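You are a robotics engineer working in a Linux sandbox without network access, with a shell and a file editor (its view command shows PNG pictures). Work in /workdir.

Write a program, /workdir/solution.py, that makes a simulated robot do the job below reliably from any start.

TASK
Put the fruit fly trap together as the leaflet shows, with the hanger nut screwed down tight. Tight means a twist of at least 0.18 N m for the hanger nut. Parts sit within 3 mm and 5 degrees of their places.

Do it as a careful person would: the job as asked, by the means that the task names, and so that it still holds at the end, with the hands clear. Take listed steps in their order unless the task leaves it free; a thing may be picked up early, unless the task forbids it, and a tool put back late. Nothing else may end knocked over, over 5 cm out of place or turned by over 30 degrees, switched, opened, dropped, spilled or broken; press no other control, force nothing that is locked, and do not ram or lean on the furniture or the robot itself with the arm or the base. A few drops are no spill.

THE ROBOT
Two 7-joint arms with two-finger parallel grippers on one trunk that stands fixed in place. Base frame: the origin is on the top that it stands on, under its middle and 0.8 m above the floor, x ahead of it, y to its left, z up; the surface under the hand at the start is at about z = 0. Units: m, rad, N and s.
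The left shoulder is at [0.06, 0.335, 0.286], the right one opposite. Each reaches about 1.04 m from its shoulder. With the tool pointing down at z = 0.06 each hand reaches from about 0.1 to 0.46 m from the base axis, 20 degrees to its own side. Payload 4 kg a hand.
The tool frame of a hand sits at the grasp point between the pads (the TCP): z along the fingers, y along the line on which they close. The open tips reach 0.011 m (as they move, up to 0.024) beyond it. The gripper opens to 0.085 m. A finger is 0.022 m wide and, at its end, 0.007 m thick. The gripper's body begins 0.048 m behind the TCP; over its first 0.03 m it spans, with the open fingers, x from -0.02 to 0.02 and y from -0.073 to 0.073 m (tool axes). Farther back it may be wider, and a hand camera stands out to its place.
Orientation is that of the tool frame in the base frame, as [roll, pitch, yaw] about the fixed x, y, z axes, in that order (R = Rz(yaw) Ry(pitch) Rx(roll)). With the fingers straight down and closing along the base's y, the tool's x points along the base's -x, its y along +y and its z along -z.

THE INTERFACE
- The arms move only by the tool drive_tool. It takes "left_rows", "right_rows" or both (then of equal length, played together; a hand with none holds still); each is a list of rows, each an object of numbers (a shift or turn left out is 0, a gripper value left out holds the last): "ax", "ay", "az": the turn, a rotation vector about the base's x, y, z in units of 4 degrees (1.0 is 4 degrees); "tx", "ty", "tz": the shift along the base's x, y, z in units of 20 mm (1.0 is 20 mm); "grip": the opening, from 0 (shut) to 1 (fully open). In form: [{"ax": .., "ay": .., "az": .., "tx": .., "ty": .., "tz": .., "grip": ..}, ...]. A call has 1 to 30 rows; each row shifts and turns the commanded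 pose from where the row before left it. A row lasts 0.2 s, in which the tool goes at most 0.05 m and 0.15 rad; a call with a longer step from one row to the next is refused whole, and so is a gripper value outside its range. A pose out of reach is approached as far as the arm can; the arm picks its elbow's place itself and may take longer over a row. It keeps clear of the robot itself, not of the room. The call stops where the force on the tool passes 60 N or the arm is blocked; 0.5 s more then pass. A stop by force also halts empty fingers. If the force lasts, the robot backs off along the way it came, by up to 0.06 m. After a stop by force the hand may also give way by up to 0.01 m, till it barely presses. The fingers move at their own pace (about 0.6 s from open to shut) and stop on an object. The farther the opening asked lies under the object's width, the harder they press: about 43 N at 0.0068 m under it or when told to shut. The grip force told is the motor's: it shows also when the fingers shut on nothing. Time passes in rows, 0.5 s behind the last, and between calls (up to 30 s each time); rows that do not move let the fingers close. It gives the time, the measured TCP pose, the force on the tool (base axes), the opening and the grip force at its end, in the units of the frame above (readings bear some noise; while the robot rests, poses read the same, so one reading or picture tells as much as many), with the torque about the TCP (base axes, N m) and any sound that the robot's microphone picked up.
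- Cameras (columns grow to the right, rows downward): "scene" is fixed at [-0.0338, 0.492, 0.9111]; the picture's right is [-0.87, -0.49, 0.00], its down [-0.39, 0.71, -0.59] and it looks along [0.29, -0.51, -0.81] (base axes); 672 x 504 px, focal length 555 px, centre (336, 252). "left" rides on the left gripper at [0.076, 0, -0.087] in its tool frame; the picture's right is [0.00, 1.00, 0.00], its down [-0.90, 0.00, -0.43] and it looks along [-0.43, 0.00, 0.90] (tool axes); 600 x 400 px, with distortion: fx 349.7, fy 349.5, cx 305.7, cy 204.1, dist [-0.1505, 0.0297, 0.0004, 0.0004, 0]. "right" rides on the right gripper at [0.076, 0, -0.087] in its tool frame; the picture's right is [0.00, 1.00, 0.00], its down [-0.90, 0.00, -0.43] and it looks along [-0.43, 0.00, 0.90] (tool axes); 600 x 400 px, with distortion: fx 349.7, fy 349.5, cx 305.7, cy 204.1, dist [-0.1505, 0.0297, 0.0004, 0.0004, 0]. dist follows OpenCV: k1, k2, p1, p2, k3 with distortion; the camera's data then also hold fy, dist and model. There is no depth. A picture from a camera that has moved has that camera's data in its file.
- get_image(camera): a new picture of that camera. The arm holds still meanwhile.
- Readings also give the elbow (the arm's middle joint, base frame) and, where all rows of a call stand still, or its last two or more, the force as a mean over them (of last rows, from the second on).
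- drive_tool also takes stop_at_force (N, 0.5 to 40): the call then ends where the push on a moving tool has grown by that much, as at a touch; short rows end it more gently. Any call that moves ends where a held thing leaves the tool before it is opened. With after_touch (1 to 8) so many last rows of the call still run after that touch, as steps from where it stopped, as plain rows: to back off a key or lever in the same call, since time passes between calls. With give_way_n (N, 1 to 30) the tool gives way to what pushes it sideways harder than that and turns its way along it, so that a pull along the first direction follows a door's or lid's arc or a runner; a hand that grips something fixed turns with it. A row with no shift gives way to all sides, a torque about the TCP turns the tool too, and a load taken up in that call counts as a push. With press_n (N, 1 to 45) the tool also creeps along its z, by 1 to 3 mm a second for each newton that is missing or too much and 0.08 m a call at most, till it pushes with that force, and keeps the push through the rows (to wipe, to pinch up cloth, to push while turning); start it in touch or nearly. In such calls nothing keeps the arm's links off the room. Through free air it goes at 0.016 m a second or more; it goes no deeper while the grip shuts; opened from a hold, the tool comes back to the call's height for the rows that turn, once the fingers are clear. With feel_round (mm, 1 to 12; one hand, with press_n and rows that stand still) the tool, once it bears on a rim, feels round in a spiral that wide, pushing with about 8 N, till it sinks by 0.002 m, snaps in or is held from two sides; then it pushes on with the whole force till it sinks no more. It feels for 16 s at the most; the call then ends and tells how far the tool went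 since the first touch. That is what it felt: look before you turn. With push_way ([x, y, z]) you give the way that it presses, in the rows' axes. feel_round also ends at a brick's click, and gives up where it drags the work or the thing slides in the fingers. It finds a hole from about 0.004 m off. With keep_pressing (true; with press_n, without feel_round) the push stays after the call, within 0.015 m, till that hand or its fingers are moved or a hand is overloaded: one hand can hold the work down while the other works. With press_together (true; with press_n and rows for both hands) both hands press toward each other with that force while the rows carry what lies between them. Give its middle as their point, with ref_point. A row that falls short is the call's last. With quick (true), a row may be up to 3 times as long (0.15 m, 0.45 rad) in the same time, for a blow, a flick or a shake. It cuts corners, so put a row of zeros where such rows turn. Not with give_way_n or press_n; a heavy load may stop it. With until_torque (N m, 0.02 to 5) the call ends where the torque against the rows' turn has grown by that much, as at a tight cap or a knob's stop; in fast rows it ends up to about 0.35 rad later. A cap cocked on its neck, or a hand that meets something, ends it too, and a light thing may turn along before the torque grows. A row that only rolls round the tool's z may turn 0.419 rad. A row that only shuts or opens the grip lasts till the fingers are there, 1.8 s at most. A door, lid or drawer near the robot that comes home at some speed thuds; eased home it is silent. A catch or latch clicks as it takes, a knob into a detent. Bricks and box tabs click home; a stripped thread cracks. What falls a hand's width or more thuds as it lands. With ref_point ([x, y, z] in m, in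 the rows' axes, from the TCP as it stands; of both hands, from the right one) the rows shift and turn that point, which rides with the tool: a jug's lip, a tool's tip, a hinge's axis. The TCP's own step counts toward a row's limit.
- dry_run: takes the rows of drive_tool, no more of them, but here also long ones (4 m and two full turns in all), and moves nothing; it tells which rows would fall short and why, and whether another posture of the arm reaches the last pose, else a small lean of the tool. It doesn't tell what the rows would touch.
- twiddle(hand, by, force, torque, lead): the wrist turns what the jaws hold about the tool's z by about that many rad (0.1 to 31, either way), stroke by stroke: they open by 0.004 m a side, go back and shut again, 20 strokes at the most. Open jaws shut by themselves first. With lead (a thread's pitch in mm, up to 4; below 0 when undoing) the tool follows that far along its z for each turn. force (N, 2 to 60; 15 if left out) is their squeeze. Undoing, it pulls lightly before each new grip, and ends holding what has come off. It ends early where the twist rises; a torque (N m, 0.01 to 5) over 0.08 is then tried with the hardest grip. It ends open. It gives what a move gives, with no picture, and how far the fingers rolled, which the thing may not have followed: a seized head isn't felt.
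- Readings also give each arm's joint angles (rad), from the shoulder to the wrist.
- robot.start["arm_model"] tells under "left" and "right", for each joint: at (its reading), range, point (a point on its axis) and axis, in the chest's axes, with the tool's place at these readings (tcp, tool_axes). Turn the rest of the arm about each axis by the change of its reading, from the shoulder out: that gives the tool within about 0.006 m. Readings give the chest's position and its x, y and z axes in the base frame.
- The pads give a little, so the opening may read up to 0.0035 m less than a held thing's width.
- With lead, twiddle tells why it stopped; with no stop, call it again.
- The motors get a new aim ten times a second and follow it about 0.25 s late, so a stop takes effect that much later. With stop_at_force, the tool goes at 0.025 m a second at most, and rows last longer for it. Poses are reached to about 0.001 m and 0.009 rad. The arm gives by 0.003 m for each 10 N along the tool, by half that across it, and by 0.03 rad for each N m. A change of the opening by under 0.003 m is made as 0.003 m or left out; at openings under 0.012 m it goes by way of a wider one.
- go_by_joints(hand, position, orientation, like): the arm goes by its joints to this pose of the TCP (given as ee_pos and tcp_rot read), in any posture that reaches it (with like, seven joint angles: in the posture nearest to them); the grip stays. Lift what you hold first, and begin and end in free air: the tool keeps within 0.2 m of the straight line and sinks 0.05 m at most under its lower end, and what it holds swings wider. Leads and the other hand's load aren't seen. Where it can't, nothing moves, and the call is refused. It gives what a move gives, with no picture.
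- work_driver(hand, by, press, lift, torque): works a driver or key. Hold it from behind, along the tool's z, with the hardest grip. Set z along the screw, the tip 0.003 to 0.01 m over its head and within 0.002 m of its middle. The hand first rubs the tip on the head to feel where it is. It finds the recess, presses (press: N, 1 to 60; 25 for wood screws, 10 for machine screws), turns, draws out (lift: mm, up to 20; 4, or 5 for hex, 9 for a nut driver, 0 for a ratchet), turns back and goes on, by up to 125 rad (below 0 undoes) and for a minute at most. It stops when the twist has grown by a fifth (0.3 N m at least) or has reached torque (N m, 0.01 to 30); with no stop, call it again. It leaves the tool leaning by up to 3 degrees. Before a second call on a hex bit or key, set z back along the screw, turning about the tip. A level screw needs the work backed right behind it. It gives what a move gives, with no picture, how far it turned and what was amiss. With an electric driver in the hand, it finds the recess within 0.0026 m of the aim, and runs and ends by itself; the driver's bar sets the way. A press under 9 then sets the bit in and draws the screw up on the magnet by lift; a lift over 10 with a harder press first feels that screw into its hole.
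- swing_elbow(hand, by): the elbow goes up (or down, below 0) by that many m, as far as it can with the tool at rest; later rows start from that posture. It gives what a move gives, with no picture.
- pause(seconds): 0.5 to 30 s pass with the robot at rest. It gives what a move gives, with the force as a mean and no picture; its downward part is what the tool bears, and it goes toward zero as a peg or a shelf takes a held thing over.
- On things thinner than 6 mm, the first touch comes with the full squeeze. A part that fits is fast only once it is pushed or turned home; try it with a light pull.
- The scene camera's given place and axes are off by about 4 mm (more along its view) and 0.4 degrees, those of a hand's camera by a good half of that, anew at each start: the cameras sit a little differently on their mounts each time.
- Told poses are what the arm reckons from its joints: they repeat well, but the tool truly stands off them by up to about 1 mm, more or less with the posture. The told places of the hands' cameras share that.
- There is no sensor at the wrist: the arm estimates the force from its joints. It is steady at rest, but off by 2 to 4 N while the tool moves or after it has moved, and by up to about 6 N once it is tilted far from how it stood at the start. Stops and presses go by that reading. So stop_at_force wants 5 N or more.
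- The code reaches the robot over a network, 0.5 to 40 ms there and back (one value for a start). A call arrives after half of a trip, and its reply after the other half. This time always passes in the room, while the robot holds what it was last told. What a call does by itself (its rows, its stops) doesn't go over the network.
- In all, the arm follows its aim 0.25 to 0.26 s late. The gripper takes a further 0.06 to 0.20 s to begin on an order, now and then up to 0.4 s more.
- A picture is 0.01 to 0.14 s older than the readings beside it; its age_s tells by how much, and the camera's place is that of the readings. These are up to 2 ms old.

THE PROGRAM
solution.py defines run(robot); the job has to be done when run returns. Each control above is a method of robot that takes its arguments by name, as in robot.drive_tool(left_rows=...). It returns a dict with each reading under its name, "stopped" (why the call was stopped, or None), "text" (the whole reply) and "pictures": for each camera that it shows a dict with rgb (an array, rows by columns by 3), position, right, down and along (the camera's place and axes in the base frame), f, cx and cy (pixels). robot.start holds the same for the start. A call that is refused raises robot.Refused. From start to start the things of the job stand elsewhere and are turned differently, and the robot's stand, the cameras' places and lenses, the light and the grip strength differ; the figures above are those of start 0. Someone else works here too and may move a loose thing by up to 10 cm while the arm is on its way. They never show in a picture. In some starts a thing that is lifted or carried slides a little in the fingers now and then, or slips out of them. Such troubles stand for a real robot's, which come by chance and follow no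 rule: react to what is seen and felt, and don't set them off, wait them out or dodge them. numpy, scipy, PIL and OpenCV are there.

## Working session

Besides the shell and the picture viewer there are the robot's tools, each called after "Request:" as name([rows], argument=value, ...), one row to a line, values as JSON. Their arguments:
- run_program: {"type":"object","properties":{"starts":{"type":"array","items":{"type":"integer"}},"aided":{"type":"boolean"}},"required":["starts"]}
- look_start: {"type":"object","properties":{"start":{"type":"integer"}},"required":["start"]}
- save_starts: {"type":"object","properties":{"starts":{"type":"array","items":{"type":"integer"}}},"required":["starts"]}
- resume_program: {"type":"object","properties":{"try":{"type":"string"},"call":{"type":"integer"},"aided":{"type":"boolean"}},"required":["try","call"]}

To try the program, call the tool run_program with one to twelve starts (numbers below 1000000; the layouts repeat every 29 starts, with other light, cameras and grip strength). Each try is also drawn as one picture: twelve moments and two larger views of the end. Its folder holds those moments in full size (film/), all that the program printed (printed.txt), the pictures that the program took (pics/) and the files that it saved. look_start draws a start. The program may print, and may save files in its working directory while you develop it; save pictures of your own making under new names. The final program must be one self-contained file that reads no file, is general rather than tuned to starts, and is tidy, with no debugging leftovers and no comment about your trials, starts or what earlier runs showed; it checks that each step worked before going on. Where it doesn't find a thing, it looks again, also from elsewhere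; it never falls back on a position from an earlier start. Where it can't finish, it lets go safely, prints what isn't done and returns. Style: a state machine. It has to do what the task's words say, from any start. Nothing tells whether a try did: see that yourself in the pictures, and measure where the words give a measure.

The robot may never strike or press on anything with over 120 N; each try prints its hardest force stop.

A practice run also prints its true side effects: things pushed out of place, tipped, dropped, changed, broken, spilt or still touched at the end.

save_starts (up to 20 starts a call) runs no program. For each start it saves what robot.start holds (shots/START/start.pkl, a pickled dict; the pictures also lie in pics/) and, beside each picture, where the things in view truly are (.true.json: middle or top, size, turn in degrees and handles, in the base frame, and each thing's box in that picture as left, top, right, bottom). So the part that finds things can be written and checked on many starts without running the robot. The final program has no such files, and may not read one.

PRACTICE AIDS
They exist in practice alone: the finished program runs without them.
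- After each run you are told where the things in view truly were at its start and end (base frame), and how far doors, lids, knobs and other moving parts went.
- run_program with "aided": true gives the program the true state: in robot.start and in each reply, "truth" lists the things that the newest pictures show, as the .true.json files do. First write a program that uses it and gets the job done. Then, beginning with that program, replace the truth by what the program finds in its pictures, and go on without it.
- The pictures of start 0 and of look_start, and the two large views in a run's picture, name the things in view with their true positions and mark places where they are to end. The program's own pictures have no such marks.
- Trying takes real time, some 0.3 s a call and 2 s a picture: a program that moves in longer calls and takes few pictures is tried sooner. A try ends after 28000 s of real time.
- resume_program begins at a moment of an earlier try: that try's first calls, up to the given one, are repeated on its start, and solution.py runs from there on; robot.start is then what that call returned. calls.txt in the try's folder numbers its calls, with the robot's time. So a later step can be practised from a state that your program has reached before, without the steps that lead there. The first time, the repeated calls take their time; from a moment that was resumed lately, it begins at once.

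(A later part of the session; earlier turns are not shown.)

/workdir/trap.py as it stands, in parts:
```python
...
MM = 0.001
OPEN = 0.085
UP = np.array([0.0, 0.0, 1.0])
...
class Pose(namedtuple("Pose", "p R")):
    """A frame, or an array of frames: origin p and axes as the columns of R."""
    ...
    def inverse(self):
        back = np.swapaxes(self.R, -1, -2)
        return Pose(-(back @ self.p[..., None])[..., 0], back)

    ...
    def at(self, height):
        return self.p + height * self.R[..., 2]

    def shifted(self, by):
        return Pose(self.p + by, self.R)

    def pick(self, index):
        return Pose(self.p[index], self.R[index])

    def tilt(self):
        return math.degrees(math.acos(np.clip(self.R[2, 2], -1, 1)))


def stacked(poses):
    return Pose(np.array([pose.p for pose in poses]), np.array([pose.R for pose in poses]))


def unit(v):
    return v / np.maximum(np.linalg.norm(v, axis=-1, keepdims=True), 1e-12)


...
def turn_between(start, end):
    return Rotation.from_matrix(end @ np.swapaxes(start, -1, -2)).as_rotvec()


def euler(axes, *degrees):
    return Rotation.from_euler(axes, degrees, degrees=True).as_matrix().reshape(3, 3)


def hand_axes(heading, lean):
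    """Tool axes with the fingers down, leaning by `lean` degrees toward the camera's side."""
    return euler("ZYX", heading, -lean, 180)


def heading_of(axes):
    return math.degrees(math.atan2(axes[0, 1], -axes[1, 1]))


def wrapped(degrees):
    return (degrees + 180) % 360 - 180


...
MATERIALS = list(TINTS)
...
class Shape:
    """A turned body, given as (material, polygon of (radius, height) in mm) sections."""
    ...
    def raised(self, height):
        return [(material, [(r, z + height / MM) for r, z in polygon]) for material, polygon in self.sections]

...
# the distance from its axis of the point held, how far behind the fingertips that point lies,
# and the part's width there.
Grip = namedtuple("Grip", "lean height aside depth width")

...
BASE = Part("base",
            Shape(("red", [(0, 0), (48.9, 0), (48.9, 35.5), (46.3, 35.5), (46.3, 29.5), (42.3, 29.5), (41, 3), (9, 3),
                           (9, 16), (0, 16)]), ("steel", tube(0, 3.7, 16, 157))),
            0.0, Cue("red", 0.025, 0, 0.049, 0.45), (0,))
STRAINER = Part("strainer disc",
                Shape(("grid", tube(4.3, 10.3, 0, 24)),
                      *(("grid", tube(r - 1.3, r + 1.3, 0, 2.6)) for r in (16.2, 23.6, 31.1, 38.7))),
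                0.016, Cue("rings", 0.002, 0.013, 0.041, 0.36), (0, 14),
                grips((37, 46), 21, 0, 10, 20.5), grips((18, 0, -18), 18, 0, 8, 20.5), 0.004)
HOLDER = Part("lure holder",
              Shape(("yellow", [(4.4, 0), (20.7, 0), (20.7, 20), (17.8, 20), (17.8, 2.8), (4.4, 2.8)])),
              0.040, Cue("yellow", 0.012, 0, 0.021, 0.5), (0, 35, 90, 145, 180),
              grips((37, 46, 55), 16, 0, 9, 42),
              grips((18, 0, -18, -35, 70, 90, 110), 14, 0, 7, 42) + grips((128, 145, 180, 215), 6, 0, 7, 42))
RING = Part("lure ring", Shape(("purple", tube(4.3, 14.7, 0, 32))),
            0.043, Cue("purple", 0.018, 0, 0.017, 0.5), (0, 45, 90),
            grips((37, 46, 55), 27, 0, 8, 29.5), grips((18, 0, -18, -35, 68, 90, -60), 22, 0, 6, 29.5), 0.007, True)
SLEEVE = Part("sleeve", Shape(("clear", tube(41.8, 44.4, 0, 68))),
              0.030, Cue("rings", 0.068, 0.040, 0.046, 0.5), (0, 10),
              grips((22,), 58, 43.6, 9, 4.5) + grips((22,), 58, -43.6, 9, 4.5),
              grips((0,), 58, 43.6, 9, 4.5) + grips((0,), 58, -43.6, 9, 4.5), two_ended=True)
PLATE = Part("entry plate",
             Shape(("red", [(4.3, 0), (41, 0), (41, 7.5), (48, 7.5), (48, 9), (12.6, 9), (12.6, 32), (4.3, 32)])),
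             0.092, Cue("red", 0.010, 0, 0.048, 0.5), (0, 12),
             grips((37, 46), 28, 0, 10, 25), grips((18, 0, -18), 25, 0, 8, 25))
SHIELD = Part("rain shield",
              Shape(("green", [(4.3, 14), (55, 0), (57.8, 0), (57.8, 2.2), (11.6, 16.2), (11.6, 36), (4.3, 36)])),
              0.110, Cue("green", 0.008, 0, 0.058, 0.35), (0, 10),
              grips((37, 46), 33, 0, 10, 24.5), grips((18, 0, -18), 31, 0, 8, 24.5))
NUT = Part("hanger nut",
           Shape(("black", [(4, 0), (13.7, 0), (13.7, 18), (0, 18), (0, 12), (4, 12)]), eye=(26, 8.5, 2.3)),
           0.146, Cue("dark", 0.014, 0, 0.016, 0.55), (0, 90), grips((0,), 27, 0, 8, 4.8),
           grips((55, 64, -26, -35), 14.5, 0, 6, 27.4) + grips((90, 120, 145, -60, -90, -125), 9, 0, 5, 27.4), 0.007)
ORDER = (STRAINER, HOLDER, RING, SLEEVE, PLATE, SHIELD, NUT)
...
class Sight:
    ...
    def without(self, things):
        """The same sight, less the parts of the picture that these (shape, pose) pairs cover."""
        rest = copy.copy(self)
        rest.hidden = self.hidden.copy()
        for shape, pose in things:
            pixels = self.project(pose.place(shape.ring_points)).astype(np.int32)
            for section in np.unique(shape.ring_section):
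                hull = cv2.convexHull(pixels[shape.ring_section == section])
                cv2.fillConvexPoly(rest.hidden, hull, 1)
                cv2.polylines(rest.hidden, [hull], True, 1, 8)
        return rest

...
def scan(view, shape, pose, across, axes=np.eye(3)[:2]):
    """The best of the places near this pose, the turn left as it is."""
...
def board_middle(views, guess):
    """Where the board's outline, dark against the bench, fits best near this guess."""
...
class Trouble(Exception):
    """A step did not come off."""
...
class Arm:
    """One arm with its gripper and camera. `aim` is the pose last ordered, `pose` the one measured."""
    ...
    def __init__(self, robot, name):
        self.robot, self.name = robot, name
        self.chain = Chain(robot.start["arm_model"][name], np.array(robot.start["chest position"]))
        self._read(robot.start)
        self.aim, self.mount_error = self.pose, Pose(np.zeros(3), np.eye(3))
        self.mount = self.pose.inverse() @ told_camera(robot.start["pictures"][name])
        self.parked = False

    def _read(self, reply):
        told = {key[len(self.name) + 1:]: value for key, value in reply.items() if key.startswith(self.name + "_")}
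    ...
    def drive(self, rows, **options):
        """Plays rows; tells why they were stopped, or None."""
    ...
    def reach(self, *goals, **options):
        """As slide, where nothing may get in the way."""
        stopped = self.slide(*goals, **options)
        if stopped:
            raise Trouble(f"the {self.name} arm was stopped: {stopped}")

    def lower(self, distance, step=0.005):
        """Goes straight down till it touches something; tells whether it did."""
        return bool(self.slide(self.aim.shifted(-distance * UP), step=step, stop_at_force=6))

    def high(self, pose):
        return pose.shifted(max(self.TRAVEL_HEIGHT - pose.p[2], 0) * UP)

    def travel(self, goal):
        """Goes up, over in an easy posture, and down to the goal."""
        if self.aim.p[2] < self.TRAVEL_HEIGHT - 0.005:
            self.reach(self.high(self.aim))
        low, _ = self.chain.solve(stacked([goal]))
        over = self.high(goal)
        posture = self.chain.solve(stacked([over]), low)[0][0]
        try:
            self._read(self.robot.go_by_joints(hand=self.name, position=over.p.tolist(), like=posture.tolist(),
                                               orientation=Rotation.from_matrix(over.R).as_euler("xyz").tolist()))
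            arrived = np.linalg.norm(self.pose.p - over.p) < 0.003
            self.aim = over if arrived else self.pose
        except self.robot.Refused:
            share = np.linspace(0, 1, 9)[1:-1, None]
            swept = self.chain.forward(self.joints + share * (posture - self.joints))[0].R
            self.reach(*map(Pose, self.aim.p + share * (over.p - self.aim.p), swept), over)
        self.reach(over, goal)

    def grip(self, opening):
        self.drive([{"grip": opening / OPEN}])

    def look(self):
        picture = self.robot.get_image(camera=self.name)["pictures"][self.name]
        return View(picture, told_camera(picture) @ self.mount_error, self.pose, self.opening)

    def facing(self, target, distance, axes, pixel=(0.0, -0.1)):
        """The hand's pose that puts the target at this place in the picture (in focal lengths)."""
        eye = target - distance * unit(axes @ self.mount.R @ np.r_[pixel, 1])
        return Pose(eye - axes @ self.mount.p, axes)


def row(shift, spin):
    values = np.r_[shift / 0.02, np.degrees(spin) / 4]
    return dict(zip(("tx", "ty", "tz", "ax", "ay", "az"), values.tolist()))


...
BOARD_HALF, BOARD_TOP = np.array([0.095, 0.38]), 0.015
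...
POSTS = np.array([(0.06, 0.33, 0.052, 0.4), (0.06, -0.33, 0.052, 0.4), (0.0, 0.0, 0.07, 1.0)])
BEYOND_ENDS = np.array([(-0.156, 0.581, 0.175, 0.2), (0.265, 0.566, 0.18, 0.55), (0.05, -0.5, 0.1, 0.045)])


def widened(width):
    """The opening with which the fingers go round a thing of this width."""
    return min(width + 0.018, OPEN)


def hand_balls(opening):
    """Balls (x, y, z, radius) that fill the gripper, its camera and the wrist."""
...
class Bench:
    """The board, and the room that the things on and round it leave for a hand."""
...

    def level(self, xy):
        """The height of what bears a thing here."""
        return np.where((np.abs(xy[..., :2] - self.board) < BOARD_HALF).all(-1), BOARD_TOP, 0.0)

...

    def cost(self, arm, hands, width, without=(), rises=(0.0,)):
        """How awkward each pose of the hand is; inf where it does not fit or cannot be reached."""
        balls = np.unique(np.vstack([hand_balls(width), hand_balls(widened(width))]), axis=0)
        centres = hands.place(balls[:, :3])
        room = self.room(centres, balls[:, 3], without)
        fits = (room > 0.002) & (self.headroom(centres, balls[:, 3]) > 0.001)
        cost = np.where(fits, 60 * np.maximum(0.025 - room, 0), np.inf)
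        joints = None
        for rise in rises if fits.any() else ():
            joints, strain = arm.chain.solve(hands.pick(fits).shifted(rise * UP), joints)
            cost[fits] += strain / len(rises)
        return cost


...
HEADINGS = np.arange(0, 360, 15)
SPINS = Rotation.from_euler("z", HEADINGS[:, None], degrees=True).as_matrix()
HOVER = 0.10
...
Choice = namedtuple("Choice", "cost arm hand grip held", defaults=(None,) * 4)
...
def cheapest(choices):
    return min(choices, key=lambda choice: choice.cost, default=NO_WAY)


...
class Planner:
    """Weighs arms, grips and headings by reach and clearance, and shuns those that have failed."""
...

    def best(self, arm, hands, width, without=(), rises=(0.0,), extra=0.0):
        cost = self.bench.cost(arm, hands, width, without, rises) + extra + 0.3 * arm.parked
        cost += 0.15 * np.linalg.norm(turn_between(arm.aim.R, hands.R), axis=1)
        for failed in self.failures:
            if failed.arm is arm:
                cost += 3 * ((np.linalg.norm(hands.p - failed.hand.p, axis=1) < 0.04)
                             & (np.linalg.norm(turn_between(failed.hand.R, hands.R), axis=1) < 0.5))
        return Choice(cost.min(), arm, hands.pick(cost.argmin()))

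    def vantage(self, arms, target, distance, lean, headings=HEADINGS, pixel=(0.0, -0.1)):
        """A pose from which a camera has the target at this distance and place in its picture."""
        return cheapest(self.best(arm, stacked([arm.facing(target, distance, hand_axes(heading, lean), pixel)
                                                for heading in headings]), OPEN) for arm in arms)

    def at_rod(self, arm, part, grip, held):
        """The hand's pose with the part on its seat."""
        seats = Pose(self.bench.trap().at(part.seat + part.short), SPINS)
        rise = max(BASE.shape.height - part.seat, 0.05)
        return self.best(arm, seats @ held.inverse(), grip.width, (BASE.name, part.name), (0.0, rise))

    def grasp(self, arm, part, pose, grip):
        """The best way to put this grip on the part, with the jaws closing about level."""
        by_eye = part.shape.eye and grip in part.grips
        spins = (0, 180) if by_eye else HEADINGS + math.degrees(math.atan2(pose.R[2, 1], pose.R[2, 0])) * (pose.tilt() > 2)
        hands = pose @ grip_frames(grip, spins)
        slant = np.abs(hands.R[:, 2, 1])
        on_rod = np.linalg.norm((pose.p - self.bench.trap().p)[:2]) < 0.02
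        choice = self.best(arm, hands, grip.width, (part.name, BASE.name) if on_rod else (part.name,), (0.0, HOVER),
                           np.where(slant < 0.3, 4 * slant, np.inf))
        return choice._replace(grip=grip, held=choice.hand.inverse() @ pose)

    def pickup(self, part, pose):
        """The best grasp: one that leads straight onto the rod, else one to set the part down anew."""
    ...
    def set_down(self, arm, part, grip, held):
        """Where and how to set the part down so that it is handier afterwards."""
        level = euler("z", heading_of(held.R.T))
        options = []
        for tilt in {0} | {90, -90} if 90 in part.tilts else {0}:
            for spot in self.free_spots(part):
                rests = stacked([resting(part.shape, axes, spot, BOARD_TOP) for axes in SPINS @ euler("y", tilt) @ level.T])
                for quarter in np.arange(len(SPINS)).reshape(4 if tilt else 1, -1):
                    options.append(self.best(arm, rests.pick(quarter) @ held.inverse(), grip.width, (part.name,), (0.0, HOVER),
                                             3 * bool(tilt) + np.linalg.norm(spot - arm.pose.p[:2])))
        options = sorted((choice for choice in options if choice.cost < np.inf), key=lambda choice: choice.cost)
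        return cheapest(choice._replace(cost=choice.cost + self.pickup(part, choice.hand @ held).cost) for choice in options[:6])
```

```bash
cd /workdir && python3 - <<'E'
import re
def sub(f,a,b):
    s=open(f).read(); assert s.count(a)==1,(f,a); open(f,'w').write(s.replace(a,b))
f='src/b_shapes.py'
sub(f,'''# and the part's width there.
Grip = namedtuple("Grip", "lean height aside depth width")''','''# the part's width there, and the opening with which the fingers go round it.
Grip = namedtuple("Grip", "lean height aside depth width opening")''')
s=open(f).read()
for w,o in (('20.5','40'),('42','60'),('29.5','48'),('4.5','22'),('25','44'),('24.5','44'),('4.8','38'),('27.4','45')):
    s=re.sub(r'(grips\(\([^)]*\), [\d.]+, -?[\d.]+, \d+, %s)\)'%re.escape(w),r'\1, %s)'%o,s)
open(f,'w').write(s)
sub('src/f_bench.py','''def widened(width):
    """The opening with which the fingers go round a thing of this width."""
    return min(width + 0.018, OPEN)


''','')
sub('src/f_bench.py','def cost(self, arm, hands, width, without','def cost(self, arm, hands, openings, without')
sub('src/f_bench.py','np.vstack([hand_balls(width), hand_balls(widened(width))])','np.vstack([hand_balls(opening) for opening in openings])')
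sub('src/f_bench.py','(-0.156, 0.581, 0.175, 0.2),','(-0.156, 0.581, 0.168, 0.25),')
sub('src/c_vision.py','for section in np.unique(shape.ring_section):','for section in np.unique(shape.ring_section[shape.ring_material != MATERIALS.index("clear")]):')
f='src/e_arm.py'
sub(f,'''    def facing(self, target, distance, axes, pixel=(0.0, -0.1)):
        """The hand's pose that puts the target at this place in the picture (in focal lengths)."""
        eye = target - distance * unit(axes @ self.mount.R @ np.r_[pixel, 1])
        return Pose(eye - axes @ self.mount.p, axes)
''','''    def facing(self, target, height, axes, pixel):
        """The hand's pose at this height that puts the target at this place in the picture (in focal lengths)."""
        ray, start = axes @ self.mount.R @ np.r_[pixel, 1], target - axes @ self.mount.p
        return Pose(start + ray * (height - start[..., 2:]) / ray[..., 2:], axes)

    def beside(self, trap, axes):
        """Two poses over the rod's height, with the trap at the left and at the right of the picture."""
        return [self.facing(trap.at(0.06), self.TRAVEL_HEIGHT - 0.015, axes, (side, -0.15)) for side in (-0.45, 0.45)]
''')
sub(f,'''    def grip(self, opening):
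        self.drive([{"grip": opening / OPEN}])
''','''    def park(self):
        if not self.parked:
            self.travel(Pose(np.array([0.18, 0.55 * self.side, 0.36]), hand_axes(0, 0)))
            self.parked = True

    def grip(self, opening):
        self.drive([{"grip": opening / OPEN}])

    def holds(self, grip):
        return -0.0035 < self.opening - grip.width < 0.0025
''')
sub(f,'''        self.parked = False
''','''        self.side, self.parked = np.sign(self.chain.shoulder[1]), False
''')
sub(f,'''        if self.aim.p[2] < self.TRAVEL_HEIGHT - 0.005:
            self.reach(self.high(self.aim))
''','''        self.parked = False
        self.rise()
''')
sub(f,'''    def travel(self, goal):''','''    def rise(self):
        if self.aim.p[2] < self.TRAVEL_HEIGHT - 0.005:
            self.reach(self.high(self.aim))

    def travel(self, goal):''')
f='src/g_plan.py'
sub(f,'''    def best(self, arm, hands, width, without=(), rises=(0.0,), extra=0.0):
        cost = self.bench.cost(arm, hands, width, without, rises) + extra + 0.3 * arm.parked
''','''    def best(self, arm, hands, grip=None, without=(), rises=(0.0,), extra=0.0):
        """The cheapest of these poses; staying with the same arm, on its side and turned as it is counts for it."""
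        cost = self.bench.cost(arm, hands, (grip.width, grip.opening) if grip else (OPEN,), without, rises) + extra
        cost += 0.3 * arm.parked + 2 * np.maximum(-arm.side * hands.p[:, 1] - 0.1, 0)
''')
sub(f,'hands.pick(cost.argmin()))','hands.pick(cost.argmin()), grip)')
sub(f,'''    def vantage(self, arms, target, distance, lean, headings=HEADINGS, pixel=(0.0, -0.1)):
        """A pose from which a camera has the target at this distance and place in its picture."""
        return cheapest(self.best(arm, stacked([arm.facing(target, distance, hand_axes(heading, lean), pixel)
                                                for heading in headings]), OPEN) for arm in arms)
''','''    def vantage(self, arms, target, height, lean, headings=HEADINGS):
        """A pose at this height from which a camera has the target before it."""
        axes = np.array([hand_axes(heading, lean) for heading in headings])
        return cheapest(self.best(arm, arm.facing(target, height, axes, (0.0, -0.1))) for arm in arms)

    def viewing(self, arm, axes):
        """What it costs to look at the trap from both sides with these axes."""
        return sum(self.bench.cost(arm, hands, (OPEN,)) for hands in arm.beside(self.bench.trap(), axes)) / 4
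''')
sub(f,'''        seats = Pose(self.bench.trap().at(part.seat + part.short), SPINS)
        rise = max(BASE.shape.height - part.seat, 0.05)
        return self.best(arm, seats @ held.inverse(), grip.width, (BASE.name, part.name), (0.0, rise))
''','''        hands = Pose(self.bench.trap().at(part.seat + part.short), SPINS) @ held.inverse()
        rises = (0.0, BASE.shape.height - part.seat)
        return self.best(arm, hands, grip, (BASE.name, part.name), rises, self.viewing(arm, hands.R))._replace(held=held)
''')
sub(f,'''        on_rod = np.linalg.norm((pose.p - self.bench.trap().p)[:2]) < 0.02
        choice = self.best(arm, hands, grip.width, (part.name, BASE.name) if on_rod else (part.name,), (0.0, HOVER),
                           np.where(slant < 0.3, 4 * slant, np.inf))
        return choice._replace(grip=grip, held=choice.hand.inverse() @ pose)
''','''        without = (part.name, BASE.name) if self.bench.on_rod(pose) and grip in part.grips else (part.name,)
        choice = self.best(arm, hands, grip, without, (0.0, HOVER), np.where(slant < 0.3, 4 * slant, np.inf))
        return choice._replace(held=choice.hand.inverse() @ pose)
''')
sub(f,'@ held.inverse(), grip.width, (part.name,), (0.0, HOVER),','@ held.inverse(), grip, (part.name,), (0.0, HOVER),')
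sub('src/f_bench.py','''    def level(self, xy):''','''    def on_rod(self, pose):
        return np.linalg.norm((pose.p - self.trap().p)[:2]) < 0.015

    def others(self, part):
        return [thing for name, thing in self.things.items() if name != part.name]

    def level(self, xy):''')
E
cat > src/h_job.py <<'E'
# ---------------------------------------------------------------- the job

State = Enum("State", "SURVEY LOCATE APPROACH GRASP SET_DOWN ALIGN THREAD TIGHTEN INSPECT RECOVER FINISH END")

# Parts that are easily told come first, so that their edges are not taken for those of the others.
SEEK_ORDER = (PLATE, SHIELD, HOLDER, RING, STRAINER, SLEEVE, NUT)
LOOKOUT_HEIGHT = 0.275
# Where to try the rod's tip next when a part's hole has missed it.
PROBES = [np.zeros(3)] + [radius * MM * euler("z", angle)[:, 0] for radius, angles in
                          ((2.2, range(0, 360, 60)), (4, range(30, 360, 60))) for angle in angles]
TIGHT = 0.36
MOST_TROUBLES = 7


class Job:
    """The state machine. Each state's method does one step, checks it, and names the next state."""

    def __init__(self, robot):
        self.robot = robot
        self.arms = [Arm(robot, "left"), Arm(robot, "right")]
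        self.bench = Bench()
        self.planner = Planner(self.arms, self.bench)
        self.todo = list(ORDER)
        self.choice = Choice(0.0, self.arms[0], self.arms[0].aim)
        self.hold = None
        self.surveyed = self.tightened = False
        self.troubles, self.failed_in = 0, None

    @property
    def part(self):
        return self.todo[0]

    @property
    def arm(self):
        return self.choice.arm

    def run(self):
        state = State.SURVEY
        while state is not State.END:
            try:
                state = getattr(self, state.name.lower())()
            except (Trouble, self.robot.Refused) as trouble:
                print(f"{self.part.name}, {state.name.lower()}: {trouble}")
                self.troubles += 1
                self.failed_in = self.failed_in if state is State.RECOVER else state
                state = State.RECOVER if self.troubles <= MOST_TROUBLES else State.FINISH

    # ---- moving and looking

    def go(self, choice, rise=0.0):
        if choice.cost == np.inf:
            raise Trouble("no pose of either hand will do")
        self.choice = choice
        for arm in self.arms:
            if arm is not choice.arm:
                arm.park()
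        choice.arm.travel(choice.hand.shifted(rise * UP))

    def look_over(self, spot, arms, lean=25):
        """A picture of the board round this spot, or None where no camera gets there."""
        choice = self.planner.vantage(arms, np.r_[spot, BOARD_TOP], LOOKOUT_HEIGHT, lean)
        if choice.cost == np.inf:
            return None
        self.go(choice)
        return self.arm.look()

    def look_at_trap(self, axes):
        views = []
        for hand in self.arm.beside(self.bench.trap(), axes):
            near = np.linalg.norm(turn_between(self.arm.aim.R, axes)) < 0.2 and self.arm.aim.p[2] > hand.p[2] - 0.005
            (self.arm.reach if near else self.arm.travel)(hand)
            views.append(self.arm.look())
        return views

    def seek(self, part, views, near=None):
        """Looks for a loose part in these pictures and notes where it is; tells whether it was found."""
        low, high = (near[:2] - 0.13, near[:2] + 0.13) if near is not None else self.bench.extent()
        found = max((search(view.without(self.bench.others(part)), part, self.bench, low, high) for view in views),
                    key=lambda found: found.support)
        if found.support >= part.cue.sure:
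            self.bench.things[part.name] = (part.shape, found.pose)
        return found.support >= part.cue.sure

    def notice(self, view):
        """Brings the places of the parts that wait their turn up to date."""
        for part in SEEK_ORDER:
            if part in self.todo[1:] and part.name in self.bench.things:
                self.seek(part, [view], self.bench.things[part.name][1].p)

    def find_trap(self, views):
        """Measures where the trap stands; tells how far that is from where it was thought to be."""
        shape, pose = self.bench.things[BASE.name]
        views = [view.without(self.bench.others(BASE) + self.load(view)) for view in views]
        for across in (0.005, 0.12):
            start = max((scan(view, shape, pose, across) for view in views), key=lambda found: found.support)
            found = fit(views, shape, start.pose, (0.003, 0.003, 0.002, 0.01, 0.01, 0.01))
            if found.support >= BASE.cue.sure:
                self.bench.things[BASE.name] = (shape, Pose(np.r_[found.pose.p[:2], self.bench.level(found.pose.p)], pose.R))
                return np.linalg.norm((found.pose.p - pose.p)[:2])
        raise Trouble("the trap is not to be seen")

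    def load(self, view):
        return [(self.part.shape, view.hand @ self.hold.held)] if self.hold else []

    def measure_held(self, view):
        """Measures how the part sits in the fingers."""
        if not self.arm.holds(self.hold.grip):
            raise Trouble("it has left the fingers")
        shape, pose = self.load(view)[0]
        starts = (pose, scan(view, shape, pose, 0.008, view.camera.R.T[:2]).pose)
        slack = (0.002, 0.001, 0.002, 0.5, 2.0, 0.5)
        found = max((fit([view], shape, start, slack, view.hand.R) for start in starts), key=lambda found: found.support)
        if found.support >= 0.6 * self.part.cue.sure:
            self.hold = self.hold._replace(held=view.hand.inverse() @ found.pose)

    def let_go(self):
        self.arm.grip(self.hold.grip.opening)
        self.hold = None

    # ---- the states

    def survey(self):
        """Finds the base, calibrates both cameras on it, and finds the board and the parts."""
        self.find_base()
        views = []
        for arm in self.arms:
            self.calibrate(arm)
            spots = self.bench.board + [(-0.03, 0.14 * arm.side), (-0.03, 0.33 * arm.side)]
            views += filter(None, (self.look_over(spot, [arm]) for spot in spots))
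        self.bench.board = board_middle(views, self.bench.board)
        for part in SEEK_ORDER:
            self.seek(part, views)
        self.surveyed, self.troubles = True, 0
        return State.APPROACH

    def find_base(self):
        self.bench.things.clear()
        for spot in self.bench.lookouts(self.bench.board):
            view = self.look_over(spot, self.arms[:1] if spot[1] > -0.1 else self.arms)
            if view and self.seek(BASE, [view]):
                self.bench.board = self.bench.trap().p[:2]
                return
        raise Trouble("the base is not to be seen")

    def calibrate(self, arm):
        """Works out how the camera sits on its mount from pictures of the base from all round."""
        views, trap = [], self.bench.trap()
        for headings in (HEADINGS[4:9], HEADINGS[16:21]):
            self.go(self.planner.vantage([arm], trap.at(0.05), 0.16, -18, headings))
            views.append(arm.look())
        axes = SPINS @ hand_axes(0, 37)
        turning = 0.15 * np.linalg.norm(turn_between(arm.aim.R, axes), axis=1)
        views += self.look_at_trap(axes[(self.planner.viewing(arm, axes) + turning).argmin()])
        found = fit(views, BASE.shape, trap, (0.005, 0.005, 0.0002, 0.01, 0.01, 0.01, 0.005, 0.005, 0.005, 0.7, 0.7, 0.7),
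                    spreads=(14, 12, 10, 8, 6, 5, 4, 3, 2, 1.5, 1, 1))
        if found.support < BASE.cue.sure:
            raise Trouble("the pictures of the base do not agree")
        arm.mount_error = arm.mount_error @ found.mount
        self.bench.things[BASE.name] = (BASE.shape, found.pose)

    def locate(self):
        """Looks for the part all over the work place, beginning where it was last."""
        last = self.bench.things.pop(self.part.name, (None, self.arm.pose))[1]
        for spot in self.bench.lookouts(last.p):
            view = self.look_over(spot, self.arms, (25, 0, 45)[self.troubles % 3])
            if view and self.seek(self.part, [view]):
                return State.APPROACH
        raise Trouble("it is not to be seen")

    def approach(self):
        """Hovers over the part and measures it, till the best grasp lies right below."""
        if self.part.name not in self.bench.things:
            return State.LOCATE
        for looks in range(5):
            pose = self.bench.things[self.part.name][1]
            choice = self.planner.pickup(self.part, pose)
            if (looks and choice.arm is self.arm and np.linalg.norm(choice.hand.p - self.choice.hand.p) < 0.025
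                    and np.linalg.norm(turn_between(choice.hand.R, self.choice.hand.R)) < 0.4):
                self.choice = choice
                return State.GRASP
            self.go(choice, HOVER)
            self.arm.grip(OPEN)
            view = self.arm.look()
            self.notice(view)
            if not self.bench.on_rod(pose) and not self.seek(self.part, [view], pose.p):
                raise Trouble("it is not where it was seen")
        raise Trouble("it does not keep its place")

    def grasp(self):
        """Goes down round the part, makes sure that it is still there, and shuts the fingers."""
        arm, part, (_, _, hand, grip, held) = self.arm, self.part, self.choice
        arm.grip(grip.opening)
        arm.reach(hand.shifted(HOVER * UP))
        if arm.lower(HOVER):
            raise Trouble("the fingers met something on the way down")
        found = fit([arm.look()], part.shape, hand @ held, (0.002, 0.002, 0.0005, 0.3, 0.3, 0.01))
        shift = (found.pose.p - (hand @ held).p) * (1, 1, 0)
        if found.support < 0.5 * part.cue.sure or np.linalg.norm(shift) > 0.006:
            raise Trouble("it is not between the fingers")
        if np.linalg.norm(shift) > 0.0012:
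            arm.reach(hand.shifted(shift))
        arm.grip(0.0)
        if not arm.holds(grip):
            raise Trouble(f"the fingers shut to {arm.opening / MM:.1f} mm")
        self.hold = self.choice
        on_rod = self.bench.on_rod(self.bench.things.pop(part.name)[1])
        if part is NUT and on_rod:
            return State.TIGHTEN
        arm.reach(arm.aim.shifted(0.03 * UP), step=0.015)
        return State.ALIGN if grip in part.grips else State.SET_DOWN

    def set_down(self):
        """Sets the part down on a free spot, upright if the grip allows."""
        arm, part = self.arm, self.part
        self.measure_held(arm.look())
        choice = self.planner.set_down(arm, part, self.hold.grip, self.hold.held)
        self.go(choice, HOVER)
        pose = choice.hand @ self.hold.held
        self.measure_held(arm.look())
        hand = pose @ self.hold.held.inverse()
        arm.reach(hand.shifted(HOVER * UP))
        touched = arm.lower(HOVER - 0.008) or arm.lower(0.012, step=0.002)
        if not arm.holds(self.hold.grip) or (touched and arm.pose.p[2] > hand.p[2] + 0.01):
            raise Trouble("it did not get down to the board")
        self.let_go()
        self.bench.things[part.name] = (part.shape, pose)
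        arm.reach(arm.aim.shifted(HOVER * UP), step=0.02)
        return State.APPROACH

    def align(self):
        """Measures the trap with the hand turned as it will be on the rod, so that the camera's errors cancel."""
        for _ in range(3):
            choice = self.planner.at_rod(self.arm, self.part, self.hold.grip, self.hold.held)
            if choice.cost == np.inf:
                return State.SET_DOWN
            self.choice = choice
            views = self.look_at_trap(choice.hand.R)
            self.measure_held(views[-1])
            if self.find_trap(views) < 0.015:
                return State.THREAD
        raise Trouble("the trap does not keep its place")

    def thread(self):
        """Lowers the part over the rod and down to its seat."""
        arm, part, trap, tip = self.arm, self.part, self.bench.trap(), BASE.shape.height
        axes, seat = (self.choice.hand @ self.choice.held).R, part.seat + part.short

        def hand_at(height, aside=0.0):
            return Pose(trap.at(height) + aside, axes) @ self.hold.held.inverse()

        def foot():
            return (arm.pose @ self.hold.held).p[2] - trap.p[2]

        arm.reach(arm.high(hand_at(tip + 0.008)), hand_at(tip + 0.008))
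        self.measure_held(arm.look())
        if part is NUT:
            arm.reach(hand_at(tip + 0.006, 0.008 * axes[:, 0]))
            if not arm.lower(0.012, step=0.002):
                raise Trouble("the rod's tip is not under it")
            tip = foot()
            arm.reach(arm.aim.shifted(0.005 * UP))
        entry = 0.008 if part is NUT else min(tip - seat - 0.008, 0.02)
        for probe in PROBES:
            arm.reach(hand_at(tip + 0.004, probe))
            if not arm.lower(entry + 0.004, step=0.002) or (part is NUT and foot() < tip - 0.002):
                break
            arm.reach(arm.aim.shifted((tip + 0.004 - foot()) * UP))
        else:
            raise Trouble("its hole does not find the rod")
        if not arm.holds(self.hold.grip):
            raise Trouble("it has left the fingers")
        if part is NUT:
            return State.TIGHTEN
        for nudge in PROBES[:7]:
            arm.reach(hand_at(foot(), probe + nudge))
            stopped = arm.lower(max(foot() - seat - 0.008, 0.0)) or arm.lower(foot() - seat + 0.003 * (not part.short), 0.002)
            if not stopped or foot() < seat + 0.003:
                break
            arm.reach(arm.aim.shifted(0.004 * UP))
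        self.let_go()
        return State.INSPECT

    def tighten(self):
        """Screws the nut down in half turns, pressing on it so that the base does not turn along."""
        arm, grip = self.arm, self.hold.grip
        bearing = math.degrees(math.atan2(*(arm.pose.p - arm.chain.shoulder)[1::-1]))
        for stroke in range(18):
            press = 12 if stroke < 2 else 25
            while (left := 90 + wrapped(heading_of(arm.pose.R) - bearing)) > 5:
                if arm.twist(left, press, until_torque=TIGHT) or arm.torque[2] > TIGHT:
                    if np.mean([(arm.twist(3, 32), arm.torque[2])[1] for _ in range(4)]) > TIGHT:
                        self.tightened = True
                        self.let_go()
                        return State.INSPECT
            here = arm.pose
            arm.grip(grip.opening)
            back = [Pose(here.at(-0.003), euler("z", angle) @ here.R) for angle in (0, 90, 180)]
            arm.reach(*back, Pose(here.p, back[-1].R))
            arm.grip(0.0)
            if not arm.holds(grip):
                raise Trouble("the fingers have lost the eye")
        raise Trouble("it does not come tight")

    def inspect(self):
        """Looks whether the part has come to its seat."""
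        part = self.part
        self.arm.reach(self.arm.high(self.arm.aim), step=0.02)
        views = self.look_at_trap(self.arm.aim.R)
        self.find_trap(views)
        shape, trap = self.bench.things[BASE.name]
        spin = (self.arm.aim @ self.choice.held).R if part is NUT else trap.R
        found = max((fit(views, part.shape, Pose(trap.at(part.seat + lift), spin), (0.002, 0.002, 0.003, 2, 2, 0.01))
                     for lift in (0, 0.006, 0.012)), key=lambda found: found.support)
        if found.support < 0.6 * part.cue.sure:
            raise Trouble("it is not on the trap")
        off = found.pose.p - trap.at(part.seat)
        if np.abs(off).max() > 0.003 or found.pose.tilt() > 4 or (part is NUT and not self.tightened):
            self.bench.things[part.name] = (part.shape, found.pose)
            raise Trouble(f"it sits {np.linalg.norm(off) / MM:.1f} mm and {found.pose.tilt():.0f} degrees off its seat")
        self.bench.things[BASE.name] = (Shape(*shape.sections, *part.shape.raised(part.seat)), trap)
        print(f"{part.name}: in place")
        self.todo.pop(0)
        self.troubles = 0
        self.planner.failures.clear()
        return State.APPROACH if self.todo else State.FINISH

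    def recover(self):
        """Gets the hand clear after a step has failed, and takes the job up where it can."""
        arm = self.arm
        self.planner.failures.append(self.choice)
        arm.drive([{}])
        arm.aim = arm.pose
        if self.hold and arm.holds(self.hold.grip) and self.failed_in is not State.TIGHTEN:
            arm.rise()
            return State.ALIGN if self.troubles % 2 and self.hold.grip in self.part.grips else State.SET_DOWN
        self.hold = None
        if arm.opening < OPEN - 0.01:
            arm.grip(self.choice.grip.opening if self.choice.grip else OPEN)
        arm.rise()
        if not self.surveyed:
            return State.SURVEY
        if self.failed_in in (State.THREAD, State.TIGHTEN):
            return State.INSPECT
        return State.APPROACH if self.failed_in in (State.GRASP, State.INSPECT) else State.LOCATE

    def finish(self):
        """Puts down what is still held, takes the hands away, and says what is not done."""
        try:
            if self.hold and self.failed_in is not State.TIGHTEN and self.arm.holds(self.hold.grip):
                self.set_down()
        except (Trouble, self.robot.Refused):
            self.arm.lower(self.arm.pose.p[2])
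        if self.hold:
            self.let_go()
        try:
            self.arm.rise()
            self.arm.park()
        except (Trouble, self.robot.Refused) as trouble:
            print(f"The hand stays where it is: {trouble}")
        missing = ", ".join(part.name for part in self.todo)
        print(f"Not done: {missing}." if missing else "The trap is together and the hanger nut is tight.")
        return State.END


def run(robot):
    Job(robot).run()
E
python3 - <<'E'
def sub(f,a,b):
    s=open(f).read(); assert s.count(a)==1,(f,a); open(f,'w').write(s.replace(a,b))
sub('/workdir/src/f_bench.py','''    def level(self, xy):''','''    def extent(self):
        """The corners of the area in which parts are looked for."""
        return np.array([0.02, self.board[1] - 0.52]), self.board + (0.16, 0.52)

    def lookouts(self, start):
        """Spots to look at: the one given, and then others all over that area, the nearest first."""
        spots = [self.board + (x, y) for x in (-0.12, 0.03) for y in (-0.36, -0.18, 0, 0.18, 0.36)]
        return [start[:2]] + sorted(spots, key=lambda spot: np.linalg.norm(spot - start[:2]))

    def level(self, xy):''')
sub('/workdir/src/e_arm.py','''    def high(self, pose):''','''    def twist(self, degrees, press, **options):
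        """Turns clockwise about the vertical while pressing down; tells why it was stopped, or None."""
        count = math.ceil(degrees / 10)
        return self.drive([row(np.zeros(3), -math.radians(degrees / count) * UP)] * count + [{}], press_n=press, **options)

    def high(self, pose):''')
E
cat > dev.py <<'E'


# ================================================================ DEV ONLY
import pickle as _pk, time as _tm, builtins as _bi, traceback as _tb, sys as _sys
_LOG = open("log.txt", "w")
_TN = {"base": "trap base", "sleeve": "trap sleeve"}
_D = dict(n=0, pic=0, t=0.0, truth={}, job=None, last=None)
def log(*a): _bi.print(f"[{_D['n']:3d} {_D['t']:5.0f}]", *a, file=_LOG, flush=True)
def print(*a): _bi.print(*a); log("PRINT", *a)
def mm(v): return np.round(np.asarray(v, float) * 1e3, 1).tolist()
class _Proxy:
    def __init__(s, r): s._r = r; s.start = r.start; s.Refused = r.Refused
    def __getattr__(s, name):
        def call(**k):
            try: r = getattr(s._r, name)(**k)
            except s._r.Refused as e: _D['n'] += 1; log("REFUSED", name, str(e)[:150]); raise
            _D['n'] += 1; _D['t'] = r.get('t', _D['t']); _D['last'] = r
            for t in r.get('truth') or []: _D['truth'][t['name']] = dict(t, at=_D['t'])
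            h = k.get('hand') or k.get('camera') or ('left' if 'left_rows' in k else 'right')
            o = {a: b for a, b in k.items() if a in ('stop_at_force', 'press_n', 'until_torque')}
            rows = k.get(h + '_rows') or [{}]
            if name != 'get_image' and (r['stopped'] or o or 'grip' in rows[0] or 'sound' in r['text'] or name == 'go_by_joints'):
                R = Rotation.from_euler('xyz', r[h + '_tcp_rot']).as_matrix()
                snd = [l for l in r['text'].split('\n') if 'sound' in l]
                log('  ', name[:5], h[0], o or '', 'grip' * ('grip' in rows[0]), mm(r[h + '_ee_pos']), 'h%.0f' % heading_of(R), 'F', r[h + '_contact_force'], 'Tz', r[h + '_torque'][2], 'op', r[h + '_opening'], (r['stopped'] or '')[:110], *snd)
            return r
        return call
_look = Arm.look
def _dlook(self):
    v = _look(self); j = _D['job']; _D['pic'] += 1; v.id = _D['pic']
    import zlib
    pic = dict(v.picture); pic['rgb'] = cv2.imencode('.png', pic['rgb'])[1].tobytes()
    _pk.dump(dict(picture=pic, camera=tuple(v.camera), hand=tuple(v.hand), opening=v.opening, arm=self.name, state=_D.get('state'), part=j.todo[0].name, call=_D['n'],
                  held=j.hold and tuple(j.hold.held), board=j.bench.board, things={k: tuple(p) for k, (s, p) in j.bench.things.items()}, done=[p.name for p in ORDER if p not in j.todo],
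                  truth=_D['last'].get('truth')), open('v%03d.pkl' % v.id, 'wb'))
    return v
Arm.look = _dlook
def _err(name, pose, shape):
    t = _D['truth'].get(_TN.get(name, name))
    if not t or pose is None or t['at'] < _D['t'] - 60: return ''
    return 'ERR %s tilt %.0f/%s' % (mm(pose.at(shape.height / 2) - t['centre']), pose.tilt(), t.get('tilt'))
_search = search
def search(view, part, *a):
    r = _search(view, part, *a)
    if r.pose is not None and r.support > 0.2: log('  search v%d' % view.id, part.name, 'sup %.2f' % r.support, mm(r.pose.at(part.shape.height / 2)), 't%.0f' % r.pose.tilt(), _err(part.name, r.pose, part.shape))
    return r
_fit = fit
def fit(views, shape, pose, *a, **k):
    r = _fit(views, shape, pose, *a, **k); who = _sys._getframe(1); name = who.f_code.co_name
    if name == '<genexpr>': name = who.f_back.f_code.co_name
    if name not in ('measure', 'examine'):
        p = next((p for p in (BASE,) + ORDER if p.shape is shape), BASE)
        log('  fit', name, [v.id for v in views], p.name, 'sup %.2f' % r.support, mm(r.pose.p), 'd', mm(r.pose.p - pose.p), 't%.1f' % r.pose.tilt(), _err(p.name, r.pose, p.shape), '' if r.mount is None else 'mount %s %s' % (mm(r.mount.p), mm(Rotation.from_matrix(r.mount.R).as_rotvec())))
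    return r
def _wrap(name):
    f = getattr(Job, name)
    def g(self):
        _D['state'] = name; c = self.choice
        log('STATE', name, self.todo[0].name if self.todo else '', c.arm.name, c.grip.lean if c.grip else '', 'cost %.1f' % c.cost, 'cpu %.0f' % _tm.process_time(), 'board', mm(self.bench.board) if name == 'approach' else '')
        return f(self)
    setattr(Job, name, g)
for _s in State:
    if _s is not State.END: _wrap(_s.name.lower())
def run(robot):
    job = _D['job'] = Job(_Proxy(robot))
    for t in robot.start.get('truth') or []: _D['truth'][t['name']] = dict(t, at=0.0)
    try:
        _setup(job)
        job.run()
    except Exception: log(_tb.format_exc()); raise
def _setup(job): pass
E
cat > build.sh <<'E'
cat src/*.py > trap.py
cat trap.py dev.py $1 > solution.py
E
sh build.sh && python3 -c "import trap" && grep -n "grips((" src/b_shapes.py | head -3
```

```text
134:                grips((37, 46), 21, 0, 10, 20.5, 40), grips((18, 0, -18), 18, 0, 8, 20.5, 40), 0.004)
138:              grips((37, 46, 55), 16, 0, 9, 42, 60),
139:              grips((18, 0, -18, -35, 70, 90, 110), 14, 0, 7, 42, 60) + grips((128, 145, 180, 215), 6, 0, 7, 42, 60))
```

Request:
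run_program(starts=[14], aided=true)

```text
start 14: the program did not end by itself; ended at 22154 s after 14616 calls; force stops 0; side effects: trap grid is still touched; picture: runs/023_start14/film.png
truly, at the start (base frame, m): strainer disc middle [0.285, -0.195, 0.027], turned -90.0 degrees; lure holder middle [0.33, -0.288, 0.025], turned -90.0 degrees; lure ring middle [0.158, -0.268, 0.015], turned -90.0 degrees; trap sleeve middle [0.285, 0.183, 0.049], turned -90.0 degrees; entry plate middle [0.278, -0.082, 0.031], turned -73.0 degrees; rain shield middle [0.295, 0.318, 0.033], turned -90.0 degrees; hanger nut middle [0.267, 0.423, 0.029], turned 133.0 degrees; pouch top middle [0.519, -0.057, 0.127]; trap leaflet middle [0.483, 0.274, 0.167], turned -91.0 degrees; mycorrhizae pouch middle [0.459, -0.022, 0.054], turned -121.0 degrees; sack top middle [0.704, -0.195, 0.332]; worm castings sack middle [0.643, -0.171, 0.106], turned -125.0 degrees; measuring spoon middle [0.51, 0.106, 0.004], turned -25.0 degrees; trap leaflet stand middle [0.478, 0.275, 0.017], turned -90.0 degrees; trap base middle [0.285, 0.055, 0.094], turned -90.0 degrees; trap work board middle [0.285, 0.055, 0.008], turned -90.0 degrees
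truly, at the end (base frame, m): strainer disc middle [0.259, -0.221, 0.126], turned -68.0 degrees; lure holder middle [0.33, -0.288, 0.025], turned -90.0 degrees; lure ring middle [0.158, -0.268, 0.015], turned -90.0 degrees; trap sleeve middle [0.286, 0.183, 0.049], turned -90.0 degrees; entry plate middle [0.279, -0.082, 0.031], turned -73.0 degrees; rain shield middle [0.295, 0.318, 0.033], turned -90.0 degrees; hanger nut middle [0.269, 0.425, 0.029], turned 43.0 degrees; grow bag rim middle [0.129, 0.636, 0.193]; potting scoop middle [0.335, -0.42, 0.021], turned -28.0 degrees; mycorrhizae pouch middle [0.459, -0.022, 0.054], turned -121.0 degrees; trap base middle [0.285, 0.055, 0.094], turned -90.0 degrees; pouch top middle [0.519, -0.057, 0.127]; trap work board middle [0.285, 0.055, 0.008], turned -90.0 degrees; open grow bag middle [0.129, 0.636, 0.077], turned -90.0 degrees; worm castings sack middle [0.643, -0.171, 0.106], turned -125.0 degrees; blueberry plant middle [0.55, 0.621, 0.26], turned -90.0 degrees
```

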